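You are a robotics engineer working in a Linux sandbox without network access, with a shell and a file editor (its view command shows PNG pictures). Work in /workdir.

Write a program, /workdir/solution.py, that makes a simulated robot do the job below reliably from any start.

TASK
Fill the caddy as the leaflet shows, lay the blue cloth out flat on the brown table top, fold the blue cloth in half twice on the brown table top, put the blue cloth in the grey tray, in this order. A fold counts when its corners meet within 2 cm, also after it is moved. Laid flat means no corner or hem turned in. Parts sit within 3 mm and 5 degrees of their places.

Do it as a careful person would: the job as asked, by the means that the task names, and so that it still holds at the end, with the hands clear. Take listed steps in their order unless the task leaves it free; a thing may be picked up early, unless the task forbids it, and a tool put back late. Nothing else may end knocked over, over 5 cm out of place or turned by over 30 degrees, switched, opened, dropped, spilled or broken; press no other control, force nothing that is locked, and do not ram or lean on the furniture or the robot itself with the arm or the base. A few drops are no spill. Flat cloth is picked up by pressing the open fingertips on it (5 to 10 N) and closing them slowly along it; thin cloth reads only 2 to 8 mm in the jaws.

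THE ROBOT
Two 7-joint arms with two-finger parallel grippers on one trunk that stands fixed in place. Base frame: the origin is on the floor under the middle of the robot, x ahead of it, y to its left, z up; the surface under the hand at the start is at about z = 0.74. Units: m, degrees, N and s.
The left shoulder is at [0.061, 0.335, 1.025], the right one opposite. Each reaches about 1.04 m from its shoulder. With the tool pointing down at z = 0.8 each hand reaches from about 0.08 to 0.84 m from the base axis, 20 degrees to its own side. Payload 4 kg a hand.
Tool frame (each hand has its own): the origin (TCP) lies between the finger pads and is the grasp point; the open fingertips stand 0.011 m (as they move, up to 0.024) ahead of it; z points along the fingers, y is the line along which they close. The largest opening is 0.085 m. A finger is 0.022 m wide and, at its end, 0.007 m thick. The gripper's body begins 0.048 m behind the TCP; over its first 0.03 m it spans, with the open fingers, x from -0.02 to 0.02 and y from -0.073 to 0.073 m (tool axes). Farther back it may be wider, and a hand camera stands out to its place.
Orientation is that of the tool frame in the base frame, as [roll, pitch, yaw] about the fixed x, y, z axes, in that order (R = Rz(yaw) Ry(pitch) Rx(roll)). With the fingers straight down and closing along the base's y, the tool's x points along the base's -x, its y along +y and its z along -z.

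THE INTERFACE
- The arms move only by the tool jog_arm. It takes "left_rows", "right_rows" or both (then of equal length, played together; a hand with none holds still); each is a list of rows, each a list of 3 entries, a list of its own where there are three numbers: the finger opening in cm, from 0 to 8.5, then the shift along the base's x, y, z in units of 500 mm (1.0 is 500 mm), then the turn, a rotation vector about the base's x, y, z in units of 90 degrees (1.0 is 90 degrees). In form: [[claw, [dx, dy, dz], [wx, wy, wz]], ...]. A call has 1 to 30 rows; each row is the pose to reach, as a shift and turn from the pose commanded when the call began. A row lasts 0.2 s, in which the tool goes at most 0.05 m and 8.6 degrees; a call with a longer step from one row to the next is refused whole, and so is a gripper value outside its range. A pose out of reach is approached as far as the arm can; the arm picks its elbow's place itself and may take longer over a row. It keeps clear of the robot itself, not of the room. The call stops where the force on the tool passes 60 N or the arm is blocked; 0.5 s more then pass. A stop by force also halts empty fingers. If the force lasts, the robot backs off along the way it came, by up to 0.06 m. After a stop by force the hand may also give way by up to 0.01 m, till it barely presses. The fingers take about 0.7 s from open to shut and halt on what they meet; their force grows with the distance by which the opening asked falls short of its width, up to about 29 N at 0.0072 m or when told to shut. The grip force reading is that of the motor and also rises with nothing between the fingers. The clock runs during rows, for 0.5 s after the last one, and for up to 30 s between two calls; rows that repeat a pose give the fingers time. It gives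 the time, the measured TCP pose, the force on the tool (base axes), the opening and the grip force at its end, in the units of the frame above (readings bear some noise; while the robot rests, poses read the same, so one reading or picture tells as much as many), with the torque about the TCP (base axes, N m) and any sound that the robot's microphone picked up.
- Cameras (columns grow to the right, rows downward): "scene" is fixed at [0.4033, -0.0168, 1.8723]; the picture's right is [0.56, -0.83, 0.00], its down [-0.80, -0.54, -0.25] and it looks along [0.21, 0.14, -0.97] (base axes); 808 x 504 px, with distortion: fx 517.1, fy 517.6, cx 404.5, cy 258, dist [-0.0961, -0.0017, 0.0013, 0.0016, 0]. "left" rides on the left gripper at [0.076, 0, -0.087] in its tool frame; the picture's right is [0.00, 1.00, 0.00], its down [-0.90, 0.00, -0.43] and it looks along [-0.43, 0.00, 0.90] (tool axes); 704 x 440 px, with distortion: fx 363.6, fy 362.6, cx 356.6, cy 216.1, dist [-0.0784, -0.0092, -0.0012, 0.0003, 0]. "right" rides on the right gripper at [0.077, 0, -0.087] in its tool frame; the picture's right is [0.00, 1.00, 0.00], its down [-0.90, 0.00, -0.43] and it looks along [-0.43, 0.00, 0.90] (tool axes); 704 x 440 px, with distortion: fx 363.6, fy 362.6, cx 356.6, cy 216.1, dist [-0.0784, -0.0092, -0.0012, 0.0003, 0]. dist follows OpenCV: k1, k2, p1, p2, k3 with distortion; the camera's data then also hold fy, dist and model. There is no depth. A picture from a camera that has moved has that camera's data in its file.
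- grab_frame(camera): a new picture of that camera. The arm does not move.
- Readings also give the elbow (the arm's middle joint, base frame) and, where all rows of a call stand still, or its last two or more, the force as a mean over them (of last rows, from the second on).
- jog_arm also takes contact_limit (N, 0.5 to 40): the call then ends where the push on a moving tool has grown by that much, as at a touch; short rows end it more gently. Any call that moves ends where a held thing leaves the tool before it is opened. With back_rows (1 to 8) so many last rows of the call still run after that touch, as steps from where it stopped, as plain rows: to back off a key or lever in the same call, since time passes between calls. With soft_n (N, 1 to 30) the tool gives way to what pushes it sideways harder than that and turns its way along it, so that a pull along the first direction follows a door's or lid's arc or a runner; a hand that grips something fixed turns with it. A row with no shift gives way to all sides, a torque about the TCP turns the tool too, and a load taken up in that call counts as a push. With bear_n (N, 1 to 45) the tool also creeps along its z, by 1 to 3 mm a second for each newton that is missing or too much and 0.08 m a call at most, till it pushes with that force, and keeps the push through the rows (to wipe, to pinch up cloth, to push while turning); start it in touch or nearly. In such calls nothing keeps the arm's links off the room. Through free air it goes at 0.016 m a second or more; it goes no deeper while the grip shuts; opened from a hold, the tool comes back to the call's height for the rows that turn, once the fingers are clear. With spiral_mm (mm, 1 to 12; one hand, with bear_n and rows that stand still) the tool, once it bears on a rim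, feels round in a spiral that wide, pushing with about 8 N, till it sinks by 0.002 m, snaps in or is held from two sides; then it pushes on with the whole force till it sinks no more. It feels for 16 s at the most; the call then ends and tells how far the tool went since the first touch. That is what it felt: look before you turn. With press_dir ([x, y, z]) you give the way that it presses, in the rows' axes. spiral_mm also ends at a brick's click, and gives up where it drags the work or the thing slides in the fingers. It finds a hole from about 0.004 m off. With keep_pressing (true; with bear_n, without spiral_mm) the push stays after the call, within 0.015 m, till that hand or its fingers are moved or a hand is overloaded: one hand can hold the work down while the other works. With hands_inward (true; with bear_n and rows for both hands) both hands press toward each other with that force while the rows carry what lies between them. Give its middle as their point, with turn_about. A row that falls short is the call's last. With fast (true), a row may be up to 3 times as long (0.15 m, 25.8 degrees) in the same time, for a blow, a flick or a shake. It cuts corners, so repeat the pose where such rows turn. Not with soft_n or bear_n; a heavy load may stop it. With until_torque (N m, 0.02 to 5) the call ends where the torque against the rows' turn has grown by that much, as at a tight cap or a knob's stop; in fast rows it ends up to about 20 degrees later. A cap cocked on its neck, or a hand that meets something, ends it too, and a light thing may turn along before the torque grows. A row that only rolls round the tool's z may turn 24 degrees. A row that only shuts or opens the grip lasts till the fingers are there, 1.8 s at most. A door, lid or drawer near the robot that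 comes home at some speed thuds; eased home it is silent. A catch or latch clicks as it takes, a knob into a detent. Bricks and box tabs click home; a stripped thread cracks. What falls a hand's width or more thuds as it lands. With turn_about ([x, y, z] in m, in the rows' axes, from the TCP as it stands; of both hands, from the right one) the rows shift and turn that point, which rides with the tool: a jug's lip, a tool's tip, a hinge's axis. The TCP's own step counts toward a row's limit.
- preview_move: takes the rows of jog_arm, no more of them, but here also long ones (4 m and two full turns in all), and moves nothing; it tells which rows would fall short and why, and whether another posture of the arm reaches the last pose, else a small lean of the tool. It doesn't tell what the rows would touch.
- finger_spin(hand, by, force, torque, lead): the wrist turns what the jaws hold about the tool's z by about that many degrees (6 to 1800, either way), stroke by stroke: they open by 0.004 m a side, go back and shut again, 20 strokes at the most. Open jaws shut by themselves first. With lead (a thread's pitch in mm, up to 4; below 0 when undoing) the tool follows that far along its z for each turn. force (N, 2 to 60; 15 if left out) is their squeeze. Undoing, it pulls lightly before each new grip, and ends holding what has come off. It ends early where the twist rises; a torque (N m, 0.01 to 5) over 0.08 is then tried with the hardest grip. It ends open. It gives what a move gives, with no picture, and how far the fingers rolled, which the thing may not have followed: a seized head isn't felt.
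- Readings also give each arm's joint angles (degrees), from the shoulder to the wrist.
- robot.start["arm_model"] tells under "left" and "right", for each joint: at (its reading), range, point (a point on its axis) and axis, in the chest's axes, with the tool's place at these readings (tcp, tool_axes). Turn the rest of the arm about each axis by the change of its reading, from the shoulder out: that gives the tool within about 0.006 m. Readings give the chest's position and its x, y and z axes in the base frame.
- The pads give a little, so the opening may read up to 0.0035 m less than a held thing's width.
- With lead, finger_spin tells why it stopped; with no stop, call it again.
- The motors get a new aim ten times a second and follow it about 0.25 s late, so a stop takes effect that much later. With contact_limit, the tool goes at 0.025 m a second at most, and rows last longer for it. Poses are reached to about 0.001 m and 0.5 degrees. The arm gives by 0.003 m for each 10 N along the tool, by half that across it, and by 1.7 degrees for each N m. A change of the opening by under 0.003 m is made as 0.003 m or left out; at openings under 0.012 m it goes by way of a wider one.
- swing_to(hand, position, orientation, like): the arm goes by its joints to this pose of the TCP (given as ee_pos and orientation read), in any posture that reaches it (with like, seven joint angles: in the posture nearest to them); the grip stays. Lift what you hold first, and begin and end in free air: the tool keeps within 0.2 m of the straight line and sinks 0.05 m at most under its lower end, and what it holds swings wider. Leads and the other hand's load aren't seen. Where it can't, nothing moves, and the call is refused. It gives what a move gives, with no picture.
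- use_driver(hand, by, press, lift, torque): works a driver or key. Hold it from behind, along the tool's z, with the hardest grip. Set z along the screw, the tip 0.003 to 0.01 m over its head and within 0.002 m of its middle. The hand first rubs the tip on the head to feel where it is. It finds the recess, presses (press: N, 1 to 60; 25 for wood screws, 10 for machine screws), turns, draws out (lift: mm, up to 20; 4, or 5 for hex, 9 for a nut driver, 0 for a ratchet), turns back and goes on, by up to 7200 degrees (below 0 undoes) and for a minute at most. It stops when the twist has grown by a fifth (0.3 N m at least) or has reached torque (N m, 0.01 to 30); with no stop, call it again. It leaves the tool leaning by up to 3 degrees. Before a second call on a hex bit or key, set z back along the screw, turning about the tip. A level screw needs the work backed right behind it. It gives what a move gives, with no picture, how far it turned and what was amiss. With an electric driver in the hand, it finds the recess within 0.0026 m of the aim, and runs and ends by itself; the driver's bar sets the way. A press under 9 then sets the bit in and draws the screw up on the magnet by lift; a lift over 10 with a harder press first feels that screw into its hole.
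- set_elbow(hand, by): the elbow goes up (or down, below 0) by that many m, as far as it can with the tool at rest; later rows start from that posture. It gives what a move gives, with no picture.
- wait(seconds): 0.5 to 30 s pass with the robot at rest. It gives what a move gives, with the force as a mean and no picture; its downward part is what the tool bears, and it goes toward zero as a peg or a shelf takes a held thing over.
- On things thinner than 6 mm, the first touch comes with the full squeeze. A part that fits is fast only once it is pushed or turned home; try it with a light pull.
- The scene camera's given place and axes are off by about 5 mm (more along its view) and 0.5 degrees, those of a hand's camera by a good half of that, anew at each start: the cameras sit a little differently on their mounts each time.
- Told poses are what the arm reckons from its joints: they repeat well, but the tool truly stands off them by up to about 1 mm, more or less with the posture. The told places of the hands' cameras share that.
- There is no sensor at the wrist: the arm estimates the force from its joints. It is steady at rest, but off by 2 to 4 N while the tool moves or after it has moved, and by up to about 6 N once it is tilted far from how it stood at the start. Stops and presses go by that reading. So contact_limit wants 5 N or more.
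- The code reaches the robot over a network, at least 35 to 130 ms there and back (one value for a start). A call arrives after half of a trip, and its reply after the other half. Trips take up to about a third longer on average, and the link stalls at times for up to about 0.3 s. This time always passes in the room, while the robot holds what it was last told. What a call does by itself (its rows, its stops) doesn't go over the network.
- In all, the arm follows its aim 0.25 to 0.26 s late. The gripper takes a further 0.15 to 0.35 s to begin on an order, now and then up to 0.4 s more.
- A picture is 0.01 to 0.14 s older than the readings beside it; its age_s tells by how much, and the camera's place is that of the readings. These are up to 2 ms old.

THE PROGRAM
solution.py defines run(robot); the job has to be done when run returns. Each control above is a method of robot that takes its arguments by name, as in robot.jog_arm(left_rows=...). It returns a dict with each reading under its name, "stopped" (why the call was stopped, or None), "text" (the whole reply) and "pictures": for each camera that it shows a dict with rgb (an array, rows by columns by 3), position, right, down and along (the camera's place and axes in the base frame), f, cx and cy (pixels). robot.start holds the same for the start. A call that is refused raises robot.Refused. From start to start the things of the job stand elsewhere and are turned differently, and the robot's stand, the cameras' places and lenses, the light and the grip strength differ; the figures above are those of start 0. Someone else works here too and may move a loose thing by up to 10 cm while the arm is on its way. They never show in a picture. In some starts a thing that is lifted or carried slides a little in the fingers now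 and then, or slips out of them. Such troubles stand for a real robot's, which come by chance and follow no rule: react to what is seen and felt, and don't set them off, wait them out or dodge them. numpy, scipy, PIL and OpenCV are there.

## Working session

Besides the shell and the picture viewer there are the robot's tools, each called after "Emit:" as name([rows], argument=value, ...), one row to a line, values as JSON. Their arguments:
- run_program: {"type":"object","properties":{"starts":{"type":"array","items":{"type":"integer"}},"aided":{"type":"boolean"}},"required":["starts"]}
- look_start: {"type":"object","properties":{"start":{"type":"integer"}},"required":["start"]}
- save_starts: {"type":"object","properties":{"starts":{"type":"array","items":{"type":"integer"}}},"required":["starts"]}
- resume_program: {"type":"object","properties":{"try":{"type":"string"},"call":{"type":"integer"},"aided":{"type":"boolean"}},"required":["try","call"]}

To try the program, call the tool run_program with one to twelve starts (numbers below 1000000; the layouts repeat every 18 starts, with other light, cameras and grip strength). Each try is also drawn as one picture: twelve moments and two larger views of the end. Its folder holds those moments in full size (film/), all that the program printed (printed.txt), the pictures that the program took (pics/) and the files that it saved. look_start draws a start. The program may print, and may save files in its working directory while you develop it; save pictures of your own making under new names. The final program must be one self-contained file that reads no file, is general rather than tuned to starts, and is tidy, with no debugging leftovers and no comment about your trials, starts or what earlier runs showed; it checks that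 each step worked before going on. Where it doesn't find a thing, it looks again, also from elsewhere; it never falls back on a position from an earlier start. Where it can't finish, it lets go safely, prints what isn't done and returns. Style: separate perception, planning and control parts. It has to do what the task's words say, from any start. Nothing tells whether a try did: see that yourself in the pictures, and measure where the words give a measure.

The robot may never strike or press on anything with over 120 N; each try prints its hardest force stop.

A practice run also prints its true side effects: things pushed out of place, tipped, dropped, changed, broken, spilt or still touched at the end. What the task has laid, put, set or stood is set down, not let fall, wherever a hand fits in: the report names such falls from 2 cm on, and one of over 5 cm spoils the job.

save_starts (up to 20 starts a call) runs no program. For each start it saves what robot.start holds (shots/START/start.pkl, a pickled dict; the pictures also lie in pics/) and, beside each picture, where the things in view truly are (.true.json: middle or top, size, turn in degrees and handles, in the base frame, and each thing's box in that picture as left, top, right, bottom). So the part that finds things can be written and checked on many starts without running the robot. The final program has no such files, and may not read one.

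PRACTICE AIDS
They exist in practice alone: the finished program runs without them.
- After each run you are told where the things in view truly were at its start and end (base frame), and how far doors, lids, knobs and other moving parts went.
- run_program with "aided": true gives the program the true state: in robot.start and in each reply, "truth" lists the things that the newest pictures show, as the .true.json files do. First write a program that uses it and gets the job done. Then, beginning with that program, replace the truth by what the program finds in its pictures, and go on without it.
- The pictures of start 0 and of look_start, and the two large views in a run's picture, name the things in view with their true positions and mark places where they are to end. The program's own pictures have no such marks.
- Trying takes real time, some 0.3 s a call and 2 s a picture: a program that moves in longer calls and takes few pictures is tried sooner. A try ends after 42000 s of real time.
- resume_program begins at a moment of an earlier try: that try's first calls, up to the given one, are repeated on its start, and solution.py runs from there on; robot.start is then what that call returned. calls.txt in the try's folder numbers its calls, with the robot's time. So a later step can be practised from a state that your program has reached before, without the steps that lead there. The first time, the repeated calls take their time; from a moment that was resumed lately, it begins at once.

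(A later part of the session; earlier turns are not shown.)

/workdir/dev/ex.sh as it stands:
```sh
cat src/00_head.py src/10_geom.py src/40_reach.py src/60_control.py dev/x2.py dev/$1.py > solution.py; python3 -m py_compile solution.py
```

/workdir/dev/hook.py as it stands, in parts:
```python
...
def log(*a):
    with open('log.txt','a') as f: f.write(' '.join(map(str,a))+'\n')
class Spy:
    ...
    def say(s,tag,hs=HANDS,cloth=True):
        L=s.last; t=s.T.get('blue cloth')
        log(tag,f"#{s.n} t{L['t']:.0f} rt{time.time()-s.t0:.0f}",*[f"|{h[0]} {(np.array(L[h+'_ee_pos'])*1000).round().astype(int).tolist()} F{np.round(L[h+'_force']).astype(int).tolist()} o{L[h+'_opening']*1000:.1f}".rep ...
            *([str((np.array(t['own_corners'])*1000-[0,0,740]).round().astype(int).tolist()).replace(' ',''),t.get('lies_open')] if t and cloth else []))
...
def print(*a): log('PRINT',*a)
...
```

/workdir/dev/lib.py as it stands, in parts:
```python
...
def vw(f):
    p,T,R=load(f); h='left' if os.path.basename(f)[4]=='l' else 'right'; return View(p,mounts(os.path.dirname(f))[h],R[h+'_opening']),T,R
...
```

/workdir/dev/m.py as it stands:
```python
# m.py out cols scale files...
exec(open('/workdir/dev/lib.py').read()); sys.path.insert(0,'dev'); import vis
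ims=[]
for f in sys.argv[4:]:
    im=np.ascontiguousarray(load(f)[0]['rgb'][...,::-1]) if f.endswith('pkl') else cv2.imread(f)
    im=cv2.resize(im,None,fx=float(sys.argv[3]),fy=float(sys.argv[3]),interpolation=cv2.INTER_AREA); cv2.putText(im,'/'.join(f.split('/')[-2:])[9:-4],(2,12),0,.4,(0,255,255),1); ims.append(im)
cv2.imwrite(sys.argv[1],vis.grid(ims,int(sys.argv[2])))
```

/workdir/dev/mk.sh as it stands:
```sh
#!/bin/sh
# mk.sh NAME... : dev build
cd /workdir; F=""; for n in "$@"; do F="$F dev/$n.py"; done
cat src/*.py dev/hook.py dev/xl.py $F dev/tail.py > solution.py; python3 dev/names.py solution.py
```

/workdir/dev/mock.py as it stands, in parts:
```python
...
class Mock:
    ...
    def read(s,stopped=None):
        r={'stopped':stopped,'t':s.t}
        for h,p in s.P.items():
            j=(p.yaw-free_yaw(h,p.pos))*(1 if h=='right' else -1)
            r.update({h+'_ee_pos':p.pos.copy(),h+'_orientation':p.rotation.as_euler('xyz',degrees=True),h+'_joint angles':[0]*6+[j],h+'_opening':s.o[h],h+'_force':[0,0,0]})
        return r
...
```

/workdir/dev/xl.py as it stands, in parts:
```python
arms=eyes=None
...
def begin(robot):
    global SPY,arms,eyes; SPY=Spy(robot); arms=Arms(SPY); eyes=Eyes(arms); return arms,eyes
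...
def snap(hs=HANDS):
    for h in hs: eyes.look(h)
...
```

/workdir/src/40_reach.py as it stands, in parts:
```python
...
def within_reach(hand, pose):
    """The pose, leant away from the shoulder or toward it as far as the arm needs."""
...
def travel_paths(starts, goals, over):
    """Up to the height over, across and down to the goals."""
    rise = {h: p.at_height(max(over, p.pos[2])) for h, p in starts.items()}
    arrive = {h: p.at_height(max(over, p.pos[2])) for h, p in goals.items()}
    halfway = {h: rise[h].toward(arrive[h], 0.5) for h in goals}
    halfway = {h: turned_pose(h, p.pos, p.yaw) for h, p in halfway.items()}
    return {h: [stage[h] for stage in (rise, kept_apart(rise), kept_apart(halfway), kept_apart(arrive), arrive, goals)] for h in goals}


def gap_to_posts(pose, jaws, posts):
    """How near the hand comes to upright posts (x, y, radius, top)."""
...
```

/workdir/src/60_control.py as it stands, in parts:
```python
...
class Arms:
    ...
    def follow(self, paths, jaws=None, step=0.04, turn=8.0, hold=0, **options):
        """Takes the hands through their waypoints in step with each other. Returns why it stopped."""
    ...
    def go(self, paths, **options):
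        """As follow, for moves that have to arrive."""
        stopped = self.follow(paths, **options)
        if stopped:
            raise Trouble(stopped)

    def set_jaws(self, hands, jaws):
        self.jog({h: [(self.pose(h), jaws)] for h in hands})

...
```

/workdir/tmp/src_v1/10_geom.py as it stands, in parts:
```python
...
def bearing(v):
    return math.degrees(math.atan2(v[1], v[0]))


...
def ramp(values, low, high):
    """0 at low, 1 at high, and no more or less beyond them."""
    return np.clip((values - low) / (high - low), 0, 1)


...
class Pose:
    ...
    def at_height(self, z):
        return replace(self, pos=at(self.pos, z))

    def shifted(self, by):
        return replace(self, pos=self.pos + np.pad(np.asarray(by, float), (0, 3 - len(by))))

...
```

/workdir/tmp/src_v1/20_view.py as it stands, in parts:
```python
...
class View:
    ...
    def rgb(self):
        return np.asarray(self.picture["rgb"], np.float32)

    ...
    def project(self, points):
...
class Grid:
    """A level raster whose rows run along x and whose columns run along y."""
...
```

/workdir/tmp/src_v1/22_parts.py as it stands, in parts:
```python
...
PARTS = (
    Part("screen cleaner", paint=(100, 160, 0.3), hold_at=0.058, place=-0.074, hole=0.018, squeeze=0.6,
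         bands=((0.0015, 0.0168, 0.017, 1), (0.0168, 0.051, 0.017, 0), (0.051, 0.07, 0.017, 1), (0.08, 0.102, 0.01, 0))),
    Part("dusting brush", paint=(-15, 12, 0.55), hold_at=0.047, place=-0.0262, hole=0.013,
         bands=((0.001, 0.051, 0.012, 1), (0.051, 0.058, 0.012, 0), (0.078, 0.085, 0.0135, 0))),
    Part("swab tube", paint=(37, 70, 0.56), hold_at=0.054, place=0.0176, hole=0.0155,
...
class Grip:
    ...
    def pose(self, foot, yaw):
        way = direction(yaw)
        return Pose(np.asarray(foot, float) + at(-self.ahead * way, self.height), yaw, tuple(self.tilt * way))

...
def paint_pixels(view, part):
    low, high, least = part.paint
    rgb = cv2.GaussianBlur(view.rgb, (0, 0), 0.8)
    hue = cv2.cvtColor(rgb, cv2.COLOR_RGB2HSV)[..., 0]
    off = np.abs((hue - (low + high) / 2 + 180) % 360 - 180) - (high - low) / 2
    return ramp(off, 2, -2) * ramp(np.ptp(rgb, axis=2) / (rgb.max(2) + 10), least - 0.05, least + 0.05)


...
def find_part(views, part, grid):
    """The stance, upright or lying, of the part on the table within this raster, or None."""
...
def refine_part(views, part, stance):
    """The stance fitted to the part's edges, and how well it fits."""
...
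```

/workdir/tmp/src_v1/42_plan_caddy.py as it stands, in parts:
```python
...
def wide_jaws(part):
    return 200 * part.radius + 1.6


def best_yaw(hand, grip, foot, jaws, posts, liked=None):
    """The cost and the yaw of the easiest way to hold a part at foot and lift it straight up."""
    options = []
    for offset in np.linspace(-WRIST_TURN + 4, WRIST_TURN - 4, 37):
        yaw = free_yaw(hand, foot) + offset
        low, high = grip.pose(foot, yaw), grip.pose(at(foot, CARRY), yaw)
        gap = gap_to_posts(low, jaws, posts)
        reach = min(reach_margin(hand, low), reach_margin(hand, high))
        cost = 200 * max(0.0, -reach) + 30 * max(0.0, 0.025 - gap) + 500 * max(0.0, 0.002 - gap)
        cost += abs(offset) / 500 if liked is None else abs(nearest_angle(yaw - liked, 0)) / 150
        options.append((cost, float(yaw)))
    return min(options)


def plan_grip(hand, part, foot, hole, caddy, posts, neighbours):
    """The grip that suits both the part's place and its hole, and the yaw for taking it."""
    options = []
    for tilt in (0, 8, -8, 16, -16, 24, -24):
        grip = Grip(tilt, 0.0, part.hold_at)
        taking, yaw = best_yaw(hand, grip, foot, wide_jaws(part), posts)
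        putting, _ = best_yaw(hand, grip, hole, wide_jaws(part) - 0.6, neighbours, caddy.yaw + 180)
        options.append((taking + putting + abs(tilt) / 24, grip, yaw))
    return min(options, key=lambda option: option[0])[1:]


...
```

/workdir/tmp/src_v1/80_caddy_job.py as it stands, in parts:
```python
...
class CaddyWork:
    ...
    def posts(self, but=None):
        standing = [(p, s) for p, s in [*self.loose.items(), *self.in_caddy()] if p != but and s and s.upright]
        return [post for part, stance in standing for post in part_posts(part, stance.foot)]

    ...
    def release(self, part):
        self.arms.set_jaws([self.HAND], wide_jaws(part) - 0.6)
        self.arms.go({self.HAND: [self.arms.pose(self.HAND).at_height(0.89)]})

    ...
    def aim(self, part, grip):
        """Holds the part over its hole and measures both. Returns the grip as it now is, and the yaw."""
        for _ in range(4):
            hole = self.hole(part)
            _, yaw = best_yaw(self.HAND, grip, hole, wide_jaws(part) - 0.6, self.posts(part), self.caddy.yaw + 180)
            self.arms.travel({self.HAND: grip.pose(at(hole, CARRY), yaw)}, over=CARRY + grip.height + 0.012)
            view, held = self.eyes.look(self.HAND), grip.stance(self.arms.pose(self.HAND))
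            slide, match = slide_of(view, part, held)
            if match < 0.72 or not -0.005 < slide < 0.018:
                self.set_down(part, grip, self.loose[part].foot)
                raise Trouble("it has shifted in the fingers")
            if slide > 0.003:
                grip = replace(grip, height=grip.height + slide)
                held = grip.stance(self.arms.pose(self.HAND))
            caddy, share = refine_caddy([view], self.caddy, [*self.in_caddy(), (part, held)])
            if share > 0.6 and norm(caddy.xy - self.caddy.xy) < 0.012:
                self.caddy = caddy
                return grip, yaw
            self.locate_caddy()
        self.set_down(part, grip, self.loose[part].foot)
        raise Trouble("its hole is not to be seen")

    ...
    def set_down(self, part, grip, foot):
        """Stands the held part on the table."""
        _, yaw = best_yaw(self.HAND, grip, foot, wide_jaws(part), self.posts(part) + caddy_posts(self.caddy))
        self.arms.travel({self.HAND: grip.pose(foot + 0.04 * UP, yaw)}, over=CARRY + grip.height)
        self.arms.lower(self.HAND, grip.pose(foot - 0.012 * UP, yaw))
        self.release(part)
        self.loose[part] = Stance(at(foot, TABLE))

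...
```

View /workdir/tmp/a.png

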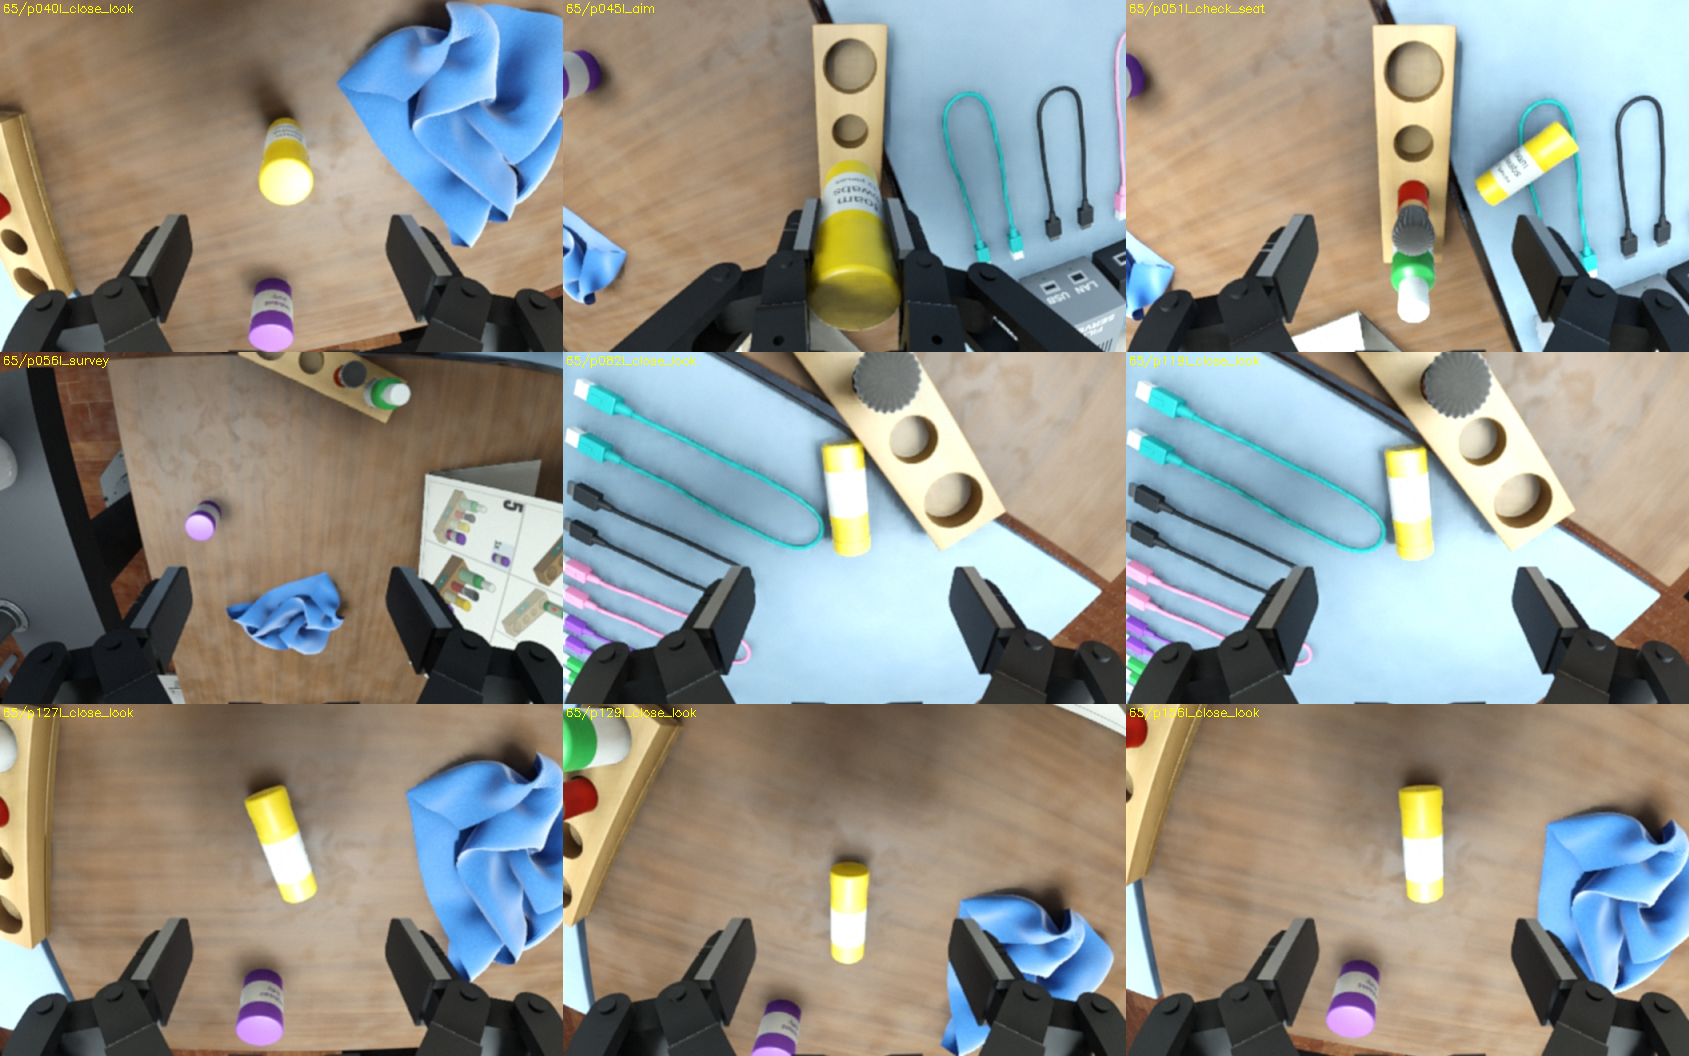

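```bash
cd /workdir; cat src/22_parts.py; cat > dev/i2.py <<'E'
def run(robot):
    begin(robot); arms.jaws['left']=2.2; h='left'
    def s(tag): snap([h]); t=SPY.T['swab tube']; SPY.say(tag+str((t['centre'],t['tilt'])),[h],False)
    s('start'); p=arms.pose(h); log(arms.follow({h:[p.shifted([0,0,-.036])]},step=.004,contact_limit=5.5)); s('low')
    arms.set_jaws([h],4.0); s('open'); log(arms.follow({h:[arms.pose(h).at_height(.89)]})); s('up')
E
sh dev/mk.sh i2
```

```text
# ---------------------------------------------------------------- perception: the caddy and its parts

@dataclass(frozen=True)
class Part:
    """A round part. paint is the range of its hue and its least saturation; bands are its
    (low, high, radius, painted) stretches from the foot up; place is where the leaflet puts it,
    measured along the caddy from its middle, and hole is the radius of the hole there. squeeze (cm)
    is less for a part that gives; seam is the height of the lid's edge on one whose ends look alike."""
    name: str
    paint: tuple
    bands: tuple
    hold_at: float
    place: float
    hole: float
    squeeze: float = 0.8
    seam: float = 0.0

    @property
    def radius(self):
        return self.bands[0][2]

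    @property
    def height(self):
        return self.bands[-1][1]


PARTS = (
    Part("screen cleaner", paint=(100, 160, 0.3), hold_at=0.058, place=-0.074, hole=0.018, squeeze=0.6,
         bands=((0.0015, 0.0168, 0.017, 1), (0.0168, 0.051, 0.017, 0), (0.051, 0.07, 0.017, 1), (0.08, 0.102, 0.01, 0))),
    Part("dusting brush", paint=(-15, 12, 0.55), hold_at=0.047, place=-0.0262, hole=0.013,
         bands=((0.001, 0.051, 0.012, 1), (0.051, 0.058, 0.012, 0), (0.078, 0.085, 0.0135, 0))),
    Part("swab tube", paint=(37, 70, 0.56), hold_at=0.054, place=0.0176, hole=0.0155,
         bands=((0.002, 0.017, 0.0147, 1), (0.017, 0.0515, 0.0147, 0), (0.0515, 0.083, 0.0147, 1))),
    Part("putty tub", paint=(252, 315, 0.15), hold_at=0.047, place=0.0703, hole=0.021, seam=0.046,
         bands=((0.002, 0.0173, 0.0203, 1), (0.0173, 0.042, 0.0203, 0), (0.042, 0.058, 0.0203, 1))),
)
CADDY_SIZE = np.array([0.204, 0.056])
CADDY_TOP = TABLE + 0.03
CADDY_FLOOR = TABLE + 0.008


@dataclass(frozen=True, eq=False)
class Stance:
    """Where a part's foot is, and the way from it to its top."""
    foot: np.ndarray
    axis: np.ndarray = field(default_factory=lambda: UP)

    @property
    def upright(self):
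        return self.axis[2] > 0.9


@dataclass(frozen=True)
class Grip:
    """How a part sits in the hand when it is upright: the hand's lean the way its camera looks,
    how far the part's axis lies ahead of the TCP, and the TCP's height over its foot."""
    tilt: float
    ahead: float
    height: float

    def pose(self, foot, yaw):
        way = direction(yaw)
        return Pose(np.asarray(foot, float) + at(-self.ahead * way, self.height), yaw, tuple(self.tilt * way))

    def stance(self, pose):
        upright = self.pose(np.zeros(3), 0.0)
        turn = pose.rotation * upright.rotation.inv()
        return Stance(pose.pos - turn.apply(upright.pos), turn.apply(UP))


def paint_pixels(view, part):
    low, high, least = part.paint
    rgb = cv2.GaussianBlur(view.rgb, (0, 0), 0.8)
    hue = cv2.cvtColor(rgb, cv2.COLOR_RGB2HSV)[..., 0]
    off = np.abs((hue - (low + high) / 2 + 180) % 360 - 180) - (high - low) / 2
    return ramp(off, 2, -2) * ramp(np.ptp(rgb, axis=2) / (rgb.max(2) + 10), least - 0.05, least + 0.05)


def facing(view, feet, axes):
    """Across a part's axis: the way toward the camera, the way sideways, and how squarely it is seen."""
    toward = view.origin - feet - 0.04 * axes
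    front = toward - np.sum(toward * axes, -1, keepdims=True) * axes
    length = np.maximum(np.linalg.norm(front, axis=-1, keepdims=True), 1e-6)
    return front / length, np.cross(axes, front / length), length[..., 0] / np.linalg.norm(toward, axis=-1)


def stance_scores(views, paints, part, feet, axes):
    """For each stance: how much more paint shows on the part's painted bands than on its bare ones and beside it."""
    probes = [(h, r * math.cos(turn), r * math.sin(turn), painted) for low, high, r, painted in part.bands
              for h in np.linspace(low, high, 3 + round((high - low) / 0.012))[1:-1] for turn in (-0.7, 0, 0.7)]
    probes += [((low + high) / 2, 0, side * (r + 0.007), 0) for low, high, r, _ in part.bands for side in (-1, -1.2, 1, 1.2)]
    probes += [(-0.012, part.radius, side, 0) for side in (-0.005, 0, 0.005)]
    probes = np.array(probes)
    painted = probes[:, 3] > 0
    total, weight = np.zeros(len(feet)), np.full(len(feet), 0.1)
    for view, paint in zip(views, paints):
        front, side, squarely = facing(view, feet, axes)
        seen = view.seen(paint, feet[:, None] + probes[:, :3] @ np.stack([axes, front, side], 1))
        counts = squarely ** 2 * np.mean(~np.isnan(seen), 1) ** 2
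        total += counts * (mean_of(seen[:, painted].T) - mean_of(seen[:, ~painted].T))
        weight += counts
    return total / (weight - 0.09)


def part_edges(part, stance, view):
    """Points on a part's outline and on the rims of its bands, with the edges' directions."""
    front, side, _ = facing(view, stance.foot, stance.axis)
    toward = view.origin - stance.foot
    points, tangents = [], []
    for low, high, radius, _ in part.bands:
        graze = math.acos(min(1.0, radius / max(toward @ front, 1e-6)))
        for height in np.linspace(low + 0.003, high - 0.003, round((high - low) / 0.004)):
            points += [[height, radius * math.cos(graze), way * radius * math.sin(graze)] for way in (-1, 1)]
            tangents += [[1, 0, 0]] * 2
    rims = [(low, radius, np.linspace(-1.1, 1.1, 14)) for low, _, radius, _ in part.bands if radius == part.radius]
    for height, radius, turns in rims + [(*part.bands[-1][1:3], np.linspace(-3.05, 3.05, 32))]:
        points += [[height, radius * math.cos(turn), radius * math.sin(turn)] for turn in turns]
        tangents += [[0, -math.sin(turn), math.cos(turn)] for turn in turns]
    frame = np.array([stance.axis, front, side])
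    return stance.foot + np.array(points) @ frame, np.array(tangents) @ frame


def find_part(views, part, grid):
    """The stance, upright or lying, of the part on the table within this raster, or None."""
    paints = [paint_pixels(view, part) for view in views]
    hazes = [cv2.GaussianBlur(paint, (0, 0), 7) for paint in paints]
    middle = np.mean(max((band[:2] for band in part.bands if band[3]), key=lambda band: band[1] - band[0]))
    feet, axes = [], []
    for height, ways in ((middle, [UP]), (part.radius, [at(direction(yaw), 0) for yaw in range(0, 360, 15)])):
        centres = grid.level(TABLE + height)
        votes = mean_of(np.array([view.seen(haze, centres) for view, haze in zip(views, hazes)])).ravel()
        likely = centres.reshape(-1, 3)[np.argsort(-votes)[:min(1500 if len(ways) == 1 else 500, np.sum(votes > 0.04))]]
        feet += [foot for axis in ways for foot in likely - middle * axis]
        axes += [axis for axis in ways for _ in likely]
    if not feet:
        return None
    feet, axes = np.array(feet), np.array(axes)
    scores = stance_scores(views, paints, part, feet, axes) + 0.12 * axes[:, 2]
    best = int(np.argmax(scores))
    return Stance(feet[best], axes[best]) if scores[best] > 0.55 else None


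def refine_part(views, part, stance):
    """The stance fitted to the part's edges, and how well it fits."""
    def stance_of(values):
        return Stance(at(values, stance.foot[2]), stance.axis if stance.upright else at(direction(values[2]), 0))

    start = [*stance.foot[:2], bearing(stance.axis)]
    values, share = fit_edges(views, [edge_image(view) for view in views],
                              lambda trial, view: part_edges(part, stance_of(trial), view), start, [0.004, 0.004, 8], (7, 4, 2))
    return stance_of(values), share


def right_way_round(view, part, stance):
    """A lying stance, or its reverse if the lid's seam shows at the other end."""
    def seam_depth(trial):
        front, side, _ = facing(view, trial.foot, trial.axis)
        line = trial.foot + (part.seam + np.arange(-0.004, 0.0045, 0.00025))[:, None] * trial.axis
        light = np.log(view.rgb.sum(2) + 10)
        profile = np.mean([view.sample(light, line + part.radius * (front * math.cos(turn) + side * math.sin(turn)))
                           for turn in np.linspace(-0.9, 0.9, 25)], 0)
        return np.max(np.minimum(profile[:-10], profile[10:]) - profile[5:-5])

    if stance.upright or not part.seam:
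        return stance
    return max(stance, Stance(stance.foot + part.height * stance.axis, -stance.axis), key=seam_depth)


def slide_of(view, part, stance):
    """How far a held part has slid down along its axis from this stance, and how well its paint then matches."""
    front, side, _ = facing(view, stance.foot, stance.axis)
    top = min(max(high for _, high, _, painted in part.bands if painted) + 0.008, part.height - 0.012)
    heights, slides = np.arange(-0.006, top, 0.0005), np.arange(-0.01, 0.03, 0.0005)
    expected = np.any([(heights > low) & (heights < high) for low, high, _, painted in part.bands if painted], 0)
    line = (heights - slides[:, None])[..., None] * stance.axis + stance.foot
    paint = paint_pixels(view, part)
    seen = np.median([view.sample(paint, line + part.radius * (front * math.cos(turn) + side * math.sin(turn)))
                      for turn in np.linspace(-0.5, 0.5, 7)], 0)
    match = 1 - np.abs(seen - expected).mean(1)
    return float(slides[np.argmax(match)]), float(match.max())


def covered_by(view, standing):
    """The pixels that these (part, stance) pairs may hide."""
    mask = np.zeros(view.gripper.shape, np.uint8)
    for part, stance in standing:
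        points, _ = part_edges(part, stance, view)
        if view.shows(points, -200).all():
            cv2.fillConvexPoly(mask, cv2.convexHull(np.int32(view.project(points))), 1)
    return ndimage.binary_dilation(mask, iterations=4)


def refine_caddy(views, guess, standing=()):
    ring = np.array([direction(turn) for turn in range(0, 360, 10)])
    sides = box_edges(CADDY_SIZE, (30, 10))
    edges = (np.vstack([sides[0], *([part.place, 0] + part.hole * ring for part in PARTS)]),
             np.vstack([sides[1], *[ring[:, ::-1] * [-1, 1]] * len(PARTS)]))
    return fit_flat(views, [edge_image(view, covered_by(view, standing)) for view in views], edges, CADDY_TOP, guess)


def find_caddy(views, grid, standing=(), like=None):
    """The caddy within this raster, or None. like is a yaw that it is known to be near."""
    def pattern(x, y):
        outside = np.maximum(np.abs(x) - CADDY_SIZE[0] / 2, np.abs(y) - CADDY_SIZE[1] / 2)
        in_hole = np.any([np.hypot(x - part.place, y) < part.hole for part in PARTS], 0)
        return np.where(outside < 0, np.where(in_hole, -1, 1), np.where(outside < 0.012, -1, 0))

    tan = [np.minimum(ramp(v.tones[..., 0] + 2 * v.tones[..., 2], 0.2, 0.5), ramp(v.tones[..., 0], 0, 0.2)) for v in views]
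    evidence = mean_of(np.array([2 * view.seen(image, grid.level(CADDY_TOP)) - 1 for view, image in zip(views, tan)]))
    score, xy, yaw = best_match(grid, evidence, pattern, 0.125, range(0, 180, 3))
    yaws = (yaw, yaw + 180) if like is None else (nearest_angle(yaw, like, 180),)
    caddy, share = max((refine_caddy(views, Placed(xy, turn), standing) for turn in yaws), key=lambda fit: fit[1])
    return caddy if score > 0.2 and share > 0.55 else None
undefined MOST in lay_flat
```

Emit:
resume_program(try="033_start65", call=46, aided=true)

```text
start 65: the program ran to its end; ended at 75 s after 7 calls; force stops 0; side effects: caddy swabs is still touched; picture: runs/035_start65/film.png
truly, at the start (base frame, m): cleaning caddy middle [0.578, 0.442, 0.755], turned 157.0 degrees; screen cleaner middle [0.525, 0.315, 0.791], turned 55.0 degrees; dusting brush middle [0.406, 0.325, 0.783], turned -17.0 degrees; swab tube middle [0.574, 0.174, 0.782], turned 64.0 degrees; putty tub middle [0.41, 0.239, 0.769], turned 51.0 degrees; blue cloth middle [0.538, 0.027, 0.756], its own corners [[0.422, 0.051, 0.748], [0.466, -0.01, 0.741], [0.607, -0.041, 0.741], [0.575, 0.08, 0.748]], 28% lying open; brown table top top [0.69, -0.28, 0.74], turned -90.0 degrees; cloth tray top [0.665, -0.371, 0.744], turned -90.0 degrees; grey tray middle [0.665, -0.371, 0.752], turned -90.0 degrees; white spacer middle [0.515, -0.46, 0.751], turned -90.0 degrees; white spacer middle [0.44, -0.46, 0.751], turned -90.0 degrees; white spacer middle [0.515, -0.506, 0.751], turned -90.0 degrees; white spacer middle [0.44, -0.506, 0.751], turned -90.0 degrees
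truly, at the end (base frame, m): cleaning caddy middle [0.577, 0.442, 0.755], turned 157.0 degrees; screen cleaner middle [0.645, 0.414, 0.799], turned -147.0 degrees; dusting brush middle [0.6, 0.432, 0.791], turned 170.0 degrees; swab tube middle [0.563, 0.454, 0.877], turned -122.0 degrees; putty tub middle [0.41, 0.239, 0.769], turned 51.0 degrees; blue cloth middle [0.538, 0.027, 0.756], its own corners [[0.422, 0.051, 0.748], [0.466, -0.01, 0.741], [0.607, -0.041, 0.741], [0.575, 0.08, 0.748]], 28% lying open; brown table top top [0.69, -0.28, 0.74], turned -90.0 degrees; cloth tray top [0.665, -0.371, 0.744], turned -90.0 degrees; teal patch lead middle [0.658, 0.553, 0.743]; black usb lead middle [0.672, 0.641, 0.743]; teal plug middle [0.768, 0.533, 0.746], turned -90.0 degrees; teal plug middle [0.768, 0.573, 0.746], turned -90.0 degrees; black usb plug middle [0.766, 0.621, 0.744], turned -90.0 degrees; white spacer middle [0.44, -0.46, 0.751], turned -90.0 degrees; white spacer middle [0.515, -0.46, 0.751], turned -90.0 degrees; white spacer middle [0.44, -0.506, 0.751], turned -90.0 degrees
```

```bash
cd /workdir; R=$(ls -d runs/* | tail -1); echo $R; cut -c1-260 $R/log.txt; python3 dev/m.py tmp/a.png 4 0.6 $R/p*.pkl
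```

```text
runs/035_start65
start([0.56, 0.449, 0.817], 0) #1 t69 rt3 |l [558,450,832] F[0,0,2] o28.3
stopped in row 10 (left hand): the force on the tool changed by as much as was asked; the commanded pose now lies on the row's line, as far along as the tool got
low([0.561, 0.449, 0.79], 0) #3 t72 rt32 |l [560,449,805] F[0,-1,3] o28.3
open([0.562, 0.452, 0.793], 5) #5 t74 rt46 |l [560,449,805] F[0,-1,2] o40.3
None
up([0.563, 0.454, 0.877], 1) #7 t75 rt62 |l [559,450,890] F[0,0,1] o40.3
```

View /workdir/tmp/a.png

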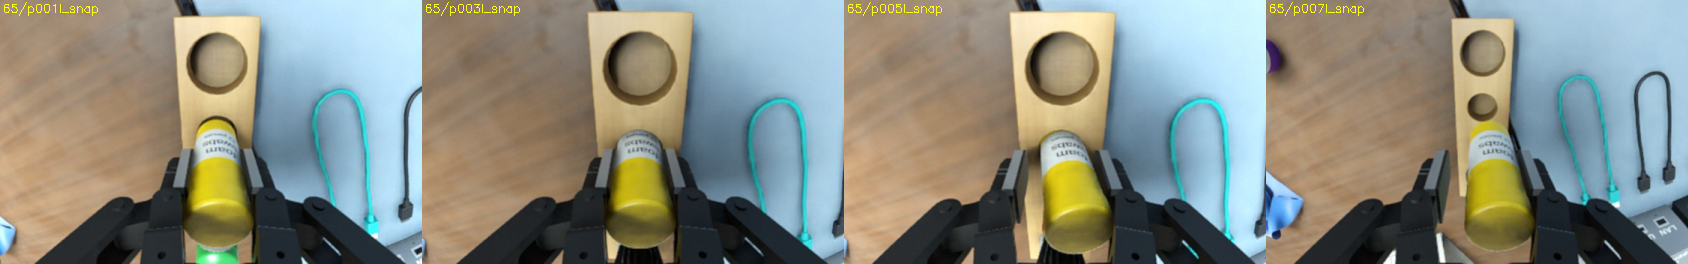

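```bash
cd /workdir; cat > dev/i2.py <<'E'
MOST=1
def run(robot):
    begin(robot); arms.jaws['left']=2.2; h='left'
    def s(tag): snap([h]); t=SPY.T['swab tube']; SPY.say(tag+str((t['centre'],t['tilt'])),[h],False)
    s('start'); p=arms.pose(h); arms.follow({h:[p.shifted([0,0,-.036])]},step=.004,contact_limit=5.5); s('low')
    arms.set_jaws([h],4.0); s('open'); SPY.wait(seconds=3); s('wait'); arms.set_jaws([h],5.0); s('5.0'); arms.set_jaws([h],6.0); s('6.0'); log(arms.follow({h:[arms.pose(h).at_height(.89)]})); s('up')
E
sh dev/mk.sh i2
cat > dev/t20.py <<'E'
exec(open('/workdir/dev/lib.py').read())
for n in ('082l','119l','127l','129l','156l','158l','183l','185l'):
    v,T,R=vw(f'runs/033_start65/p{n}_close_look.pkl'); t=T['swab tube']; part=PARTS[2]; c=np.array(t['centre'])
    f=find_part([v],part,Grid(c[:2]-.16,c[:2]+.16,.002)); print(n,t['centre'],t['yaw'],f and (f.foot+.042*f.axis,bearing(f.axis)),f and refine_part([v],part,f)[1])
    px=v.project(c+np.array([[0,0,.014]])).astype(int)[0]; m=paint_pixels(v,part); cv2.imwrite(f'tmp/q{n}.png',np.hstack([v.rgb[...,::-1],np.dstack([m*255]*3)])[::2,::2])
    hsv=cv2.cvtColor(v.rgb,cv2.COLOR_RGB2HSV); y=(hsv[...,0]>37)&(hsv[...,0]<70)&(v.rgb[...,1]>200); print(np.percentile(hsv[...,1][y],[10,30,50,70,90]),np.percentile(hsv[...,0][y],[10,50,90]))
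E
python3 dev/t20.py; python3 dev/m.py tmp/a.png 2 1 tmp/q127l.png tmp/q129l.png tmp/q156l.png tmp/q158l.png
```

```text
082l [0.575, 0.51, 0.755] -146.0 None None
[0.09 0.11 0.15 0.19 0.33] [43.5  58.4  62.31]
119l [0.574, 0.51, 0.755] -145.0 None None
[0.04 0.08 0.13 0.17 0.28] [43.64 60.   60.  ]
127l [0.563, 0.217, 0.755] 108.0 (array([0.62, 0.23, 0.75]), -165.00000000000003) 0.25
[0.24 0.32 0.34 0.38 0.72] [41.2 44.  60. ]
129l [0.563, 0.217, 0.755] 108.0 None None
[0.17 0.31 0.33 0.35 0.5 ] [41.2 43.2 60. ]
156l [0.563, 0.217, 0.755] 108.0 (array([0.62, 0.23, 0.75]), -165.00000000000003) 0.22340425531914893
[0.25 0.33 0.35 0.43 0.75] [42. 48. 60.]
158l [0.563, 0.217, 0.755] 108.0 None None
[0.06 0.16 0.27 0.32 0.38] [42.76 58.33 60.  ]
183l [0.563, 0.217, 0.755] 108.0 (array([0.62, 0.24, 0.75]), -150.0) 0.2682926829268293
[0.23 0.33 0.35 0.42 0.74] [42.07 50.85 60.  ]
185l [0.563, 0.217, 0.755] 108.0 (array([0.61, 0.24, 0.78]), 0.0) 0.29310344827586204
[0.13 0.3  0.33 0.35 0.51] [41.2  43.33 60.  ][ WARN:0@0.376] global loadsave.cpp:1063 imwrite_ Unsupported depth image for selected encoder is fallbacked to CV_8U.
```

Emit:
resume_program(try="033_start65", call=46, aided=true)

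```text
start 65: the program ran to its end; ended at 82 s after 13 calls; force stops 0; side effects: none; picture: runs/036_start65/film.png
truly, at the start (base frame, m): cleaning caddy middle [0.578, 0.442, 0.755], turned 157.0 degrees; screen cleaner middle [0.525, 0.315, 0.791], turned 55.0 degrees; dusting brush middle [0.406, 0.325, 0.783], turned -17.0 degrees; swab tube middle [0.574, 0.174, 0.782], turned 64.0 degrees; putty tub middle [0.41, 0.239, 0.769], turned 51.0 degrees; blue cloth middle [0.538, 0.027, 0.756], its own corners [[0.422, 0.051, 0.748], [0.466, -0.01, 0.741], [0.607, -0.041, 0.741], [0.575, 0.08, 0.748]], 28% lying open; brown table top top [0.69, -0.28, 0.74], turned -90.0 degrees; cloth tray top [0.665, -0.371, 0.744], turned -90.0 degrees; grey tray middle [0.665, -0.371, 0.752], turned -90.0 degrees; white spacer middle [0.515, -0.46, 0.751], turned -90.0 degrees; white spacer middle [0.44, -0.46, 0.751], turned -90.0 degrees; white spacer middle [0.515, -0.506, 0.751], turned -90.0 degrees; white spacer middle [0.44, -0.506, 0.751], turned -90.0 degrees
truly, at the end (base frame, m): cleaning caddy middle [0.577, 0.442, 0.755], turned 157.0 degrees; screen cleaner middle [0.645, 0.414, 0.799], turned -147.0 degrees; dusting brush middle [0.6, 0.432, 0.791], turned 170.0 degrees; swab tube middle [0.561, 0.449, 0.79], turned -122.0 degrees; putty tub middle [0.41, 0.239, 0.769], turned 51.0 degrees; blue cloth middle [0.538, 0.027, 0.756], its own corners [[0.422, 0.051, 0.748], [0.466, -0.01, 0.741], [0.607, -0.041, 0.741], [0.575, 0.08, 0.748]], 28% lying open; brown table top top [0.69, -0.28, 0.74], turned -90.0 degrees; cloth tray top [0.665, -0.371, 0.744], turned -90.0 degrees; teal patch lead middle [0.658, 0.553,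 0.743]; black usb lead middle [0.672, 0.641, 0.743]; teal plug middle [0.768, 0.533, 0.746], turned -90.0 degrees; teal plug middle [0.768, 0.573, 0.746], turned -90.0 degrees; black usb plug middle [0.766, 0.621, 0.744], turned -90.0 degrees; white spacer middle [0.44, -0.46, 0.751], turned -90.0 degrees; white spacer middle [0.515, -0.46, 0.751], turned -90.0 degrees; white spacer middle [0.44, -0.506, 0.751], turned -90.0 degrees
```

```bash
cd /workdir; R=$(ls -d runs/* | tail -1); echo $R; cut -c1-260 $R/log.txt
```

```text
runs/036_start65
start([0.56, 0.449, 0.817], 0) #1 t69 rt3 |l [558,450,832] F[0,0,2] o28.3
low([0.561, 0.449, 0.79], 0) #3 t72 rt31 |l [560,449,805] F[0,-1,3] o28.3
open([0.562, 0.452, 0.793], 5) #5 t74 rt46 |l [560,449,805] F[0,-1,2] o40.3
wait([0.562, 0.452, 0.793], 5) #7 t77 rt81 |l [560,449,805] F[0,-1,2] o40.3
5.0([0.561, 0.449, 0.79], 0) #9 t79 rt94 |l [560,449,805] F[0,-1,2] o50.4
6.0([0.561, 0.449, 0.79], 0) #11 t80 rt103 |l [560,449,805] F[0,-1,2] o60.5
None
up([0.561, 0.449, 0.79], 0) #13 t82 rt114 |l [558,450,890] F[1,0,0] o60.5
```

View /workdir/tmp/a.png

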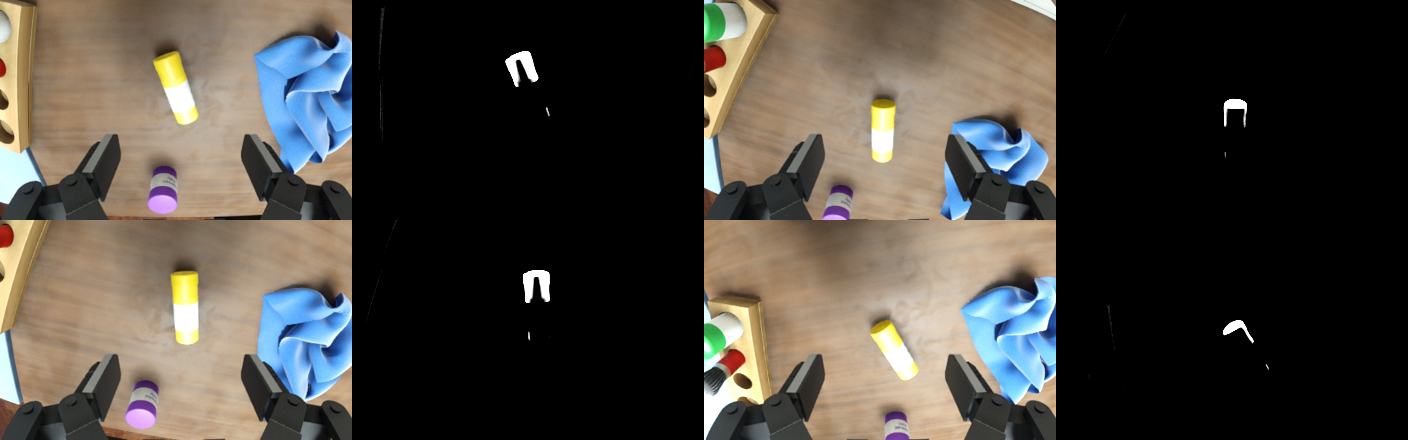

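```bash
cd /workdir; python3 - <<'E'
import re
def sub(f,a,b):
    s=open(f).read(); assert a in s,(f,a); open(f,'w').write(s.replace(a,b))
sub('src/22_parts.py',"""    return ramp(off, 2, -2) * ramp(np.ptp(rgb, axis=2) / (rgb.max(2) + 10), least - 0.05, least + 0.05)""",
"""    glare = ramp(np.median(rgb, axis=2), 232, 248)
    saturation = np.ptp(rgb, axis=2) / (rgb.max(2) + 10) * (1 + glare)
    return ramp(off, 2, -2) * ramp(saturation, least - 0.05, least + 0.05)""")
sub('src/40_reach.py',"""    rise = {h: p.at_height(max(over, p.pos[2])) for h, p in starts.items()}
    arrive = {h: p.at_height(max(over, p.pos[2])) for h, p in goals.items()}""",
"""    rise, arrive = ({h: within_reach(h, p.at_height(over)) if over > p.pos[2] else p for h, p in poses.items()}
                    for poses in (starts, goals))""")
sub('src/42_plan_caddy.py',"""def best_yaw(""","""def release_jaws(part, pose, posts):
    \"\"\"As wide as the neighbours allow, so that a part that clings to a pad is stripped off.\"\"\"
    choices = wide_jaws(part) + np.arange(1.2, -0.7, -0.2)
    return next((jaws for jaws in choices if gap_to_posts(pose, jaws, posts) > 0.003), choices[-1])


def best_yaw(""")
sub('src/80_caddy_job.py',"""        self.arms.set_jaws([self.HAND], wide_jaws(part) - 0.6)
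        self.arms.go({self.HAND: [self.arms.pose(self.HAND).at_height(0.89)]})""",
"""        pose = self.arms.pose(self.HAND)
        self.arms.set_jaws([self.HAND], release_jaws(part, pose, self.posts(part)))
        self.arms.go({self.HAND: [pose.at_height(0.89)]})""")
sub('src/80_caddy_job.py',"wide_jaws(part) - 0.6, self.posts(part)","wide_jaws(part), self.posts(part)")
sub('src/42_plan_caddy.py',"wide_jaws(part) - 0.6, neighbours","wide_jaws(part), neighbours")
E
python3 dev/t20.py 2>/dev/null | grep -v '^\['; ls dev/t1[0-7].py; head -20 dev/t16.py; head -20 dev/t17.py; for s in 54 56 59; do ls runs/033_start$s/*aim.pkl | xargs -n1 basename | tr '\n' ' '; echo; done
```

```text
082l [0.575, 0.51, 0.755] -146.0 (array([0.58, 0.51, 0.75]), 119.99999999999999) 0.7931034482758621
119l [0.574, 0.51, 0.755] -145.0 (array([0.57, 0.51, 0.75]), 119.99999999999999) 0.7413793103448276
127l [0.563, 0.217, 0.755] 108.0 (array([0.56, 0.22, 0.75]), 14.999999999999998) 0.9137931034482759
129l [0.563, 0.217, 0.755] 108.0 (array([0.61, 0.24, 0.78]), 0.0) 0.3103448275862069
156l [0.563, 0.217, 0.755] 108.0 (array([0.56, 0.22, 0.75]), 14.999999999999998) 0.8879310344827587
158l [0.563, 0.217, 0.755] 108.0 (array([0.61, 0.23, 0.78]), 0.0) 0.25862068965517243
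183l [0.563, 0.217, 0.755] 108.0 (array([0.57, 0.22, 0.75]), 14.999999999999998) 0.9051724137931034
185l [0.563, 0.217, 0.755] 108.0 (array([0.61, 0.23, 0.78]), 0.0) 0.22413793103448276
dev/t10.py
dev/t11.py
dev/t12.py
dev/t13.py
dev/t14.py
dev/t15.py
dev/t16.py
dev/t17.py
exec(open('/workdir/dev/lib.py').read())
src=open('src/20_view.py').read(); src=src[src.index('def find_mount'):]; src=src[:src.rindex('    return mount')]+'    return mount,fit.fun[:-6]\n'; exec(src)
RR=[]
for d in D18:
    o=[]
    for h in HANDS:
        L=[load(f) for f in sorted(glob.glob(d+f'/p*{h[0]}_dev_survey.pkl'))[:3]]; m,r=find_mount([l[0] for l in L],rpose(L[-1][2],h),L[-1][2][h+'_opening'])
        o+=[m*1e3,np.percentile(abs(r),[50,75,90])]; RR.append(np.median(r.reshape(6,10),1))
    print(d[-2:],*o)
print(np.median(RR,0))
exec(open('/workdir/dev/lib.py').read()); sys.path.insert(0,'dev'); import vis
g=Grid([0.2,-0.65],[1.0,0.7],0.003); ims=[]; bm=best_match
def best_match(*a):
    r=bm(*a); ev=a[1].copy(); ev[np.linalg.norm(a[0].xy-r[1],axis=2)<.16]=-1; print(f'{r[0]:.2f} 2nd {bm(a[0],ev,*a[2:])[0]:.2f}',end=' '); return r
for d in D18:
    V,T=survey(d); t=T['cloth tray']; tr=find_tray(V,g); B=bare_table(V,g)
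    print(d[-2:],'NO' if tr is None else f"{(tr.xy-t['top'][:2])*1e3} {nearest_angle(tr.yaw-t['yaw'],0,90):.1f}",f"edge {(near_edge(B,g)-T['brown table top']['top'][0]+.395)*1e3:.0f}")
    ims.append(cv2.resize((np.dstack([B>0,B>0,B!=0])*np.uint8(200))[::-1,::-1],None,fx=.48,fy=.48,interpolation=cv2.INTER_AREA))
cv2.imwrite('tmp/a.png',vis.grid(ims,6))
p017l_aim.pkl p029l_aim.pkl p041l_aim.pkl p053l_aim.pkl p070l_aim.pkl p089l_aim.pkl p108l_aim.pkl 
p017l_aim.pkl p029l_aim.pkl p041l_aim.pkl p097l_aim.pkl 
p017l_aim.pkl p029l_aim.pkl p041l_aim.pkl p053l_aim.pkl p070l_aim.pkl 
```

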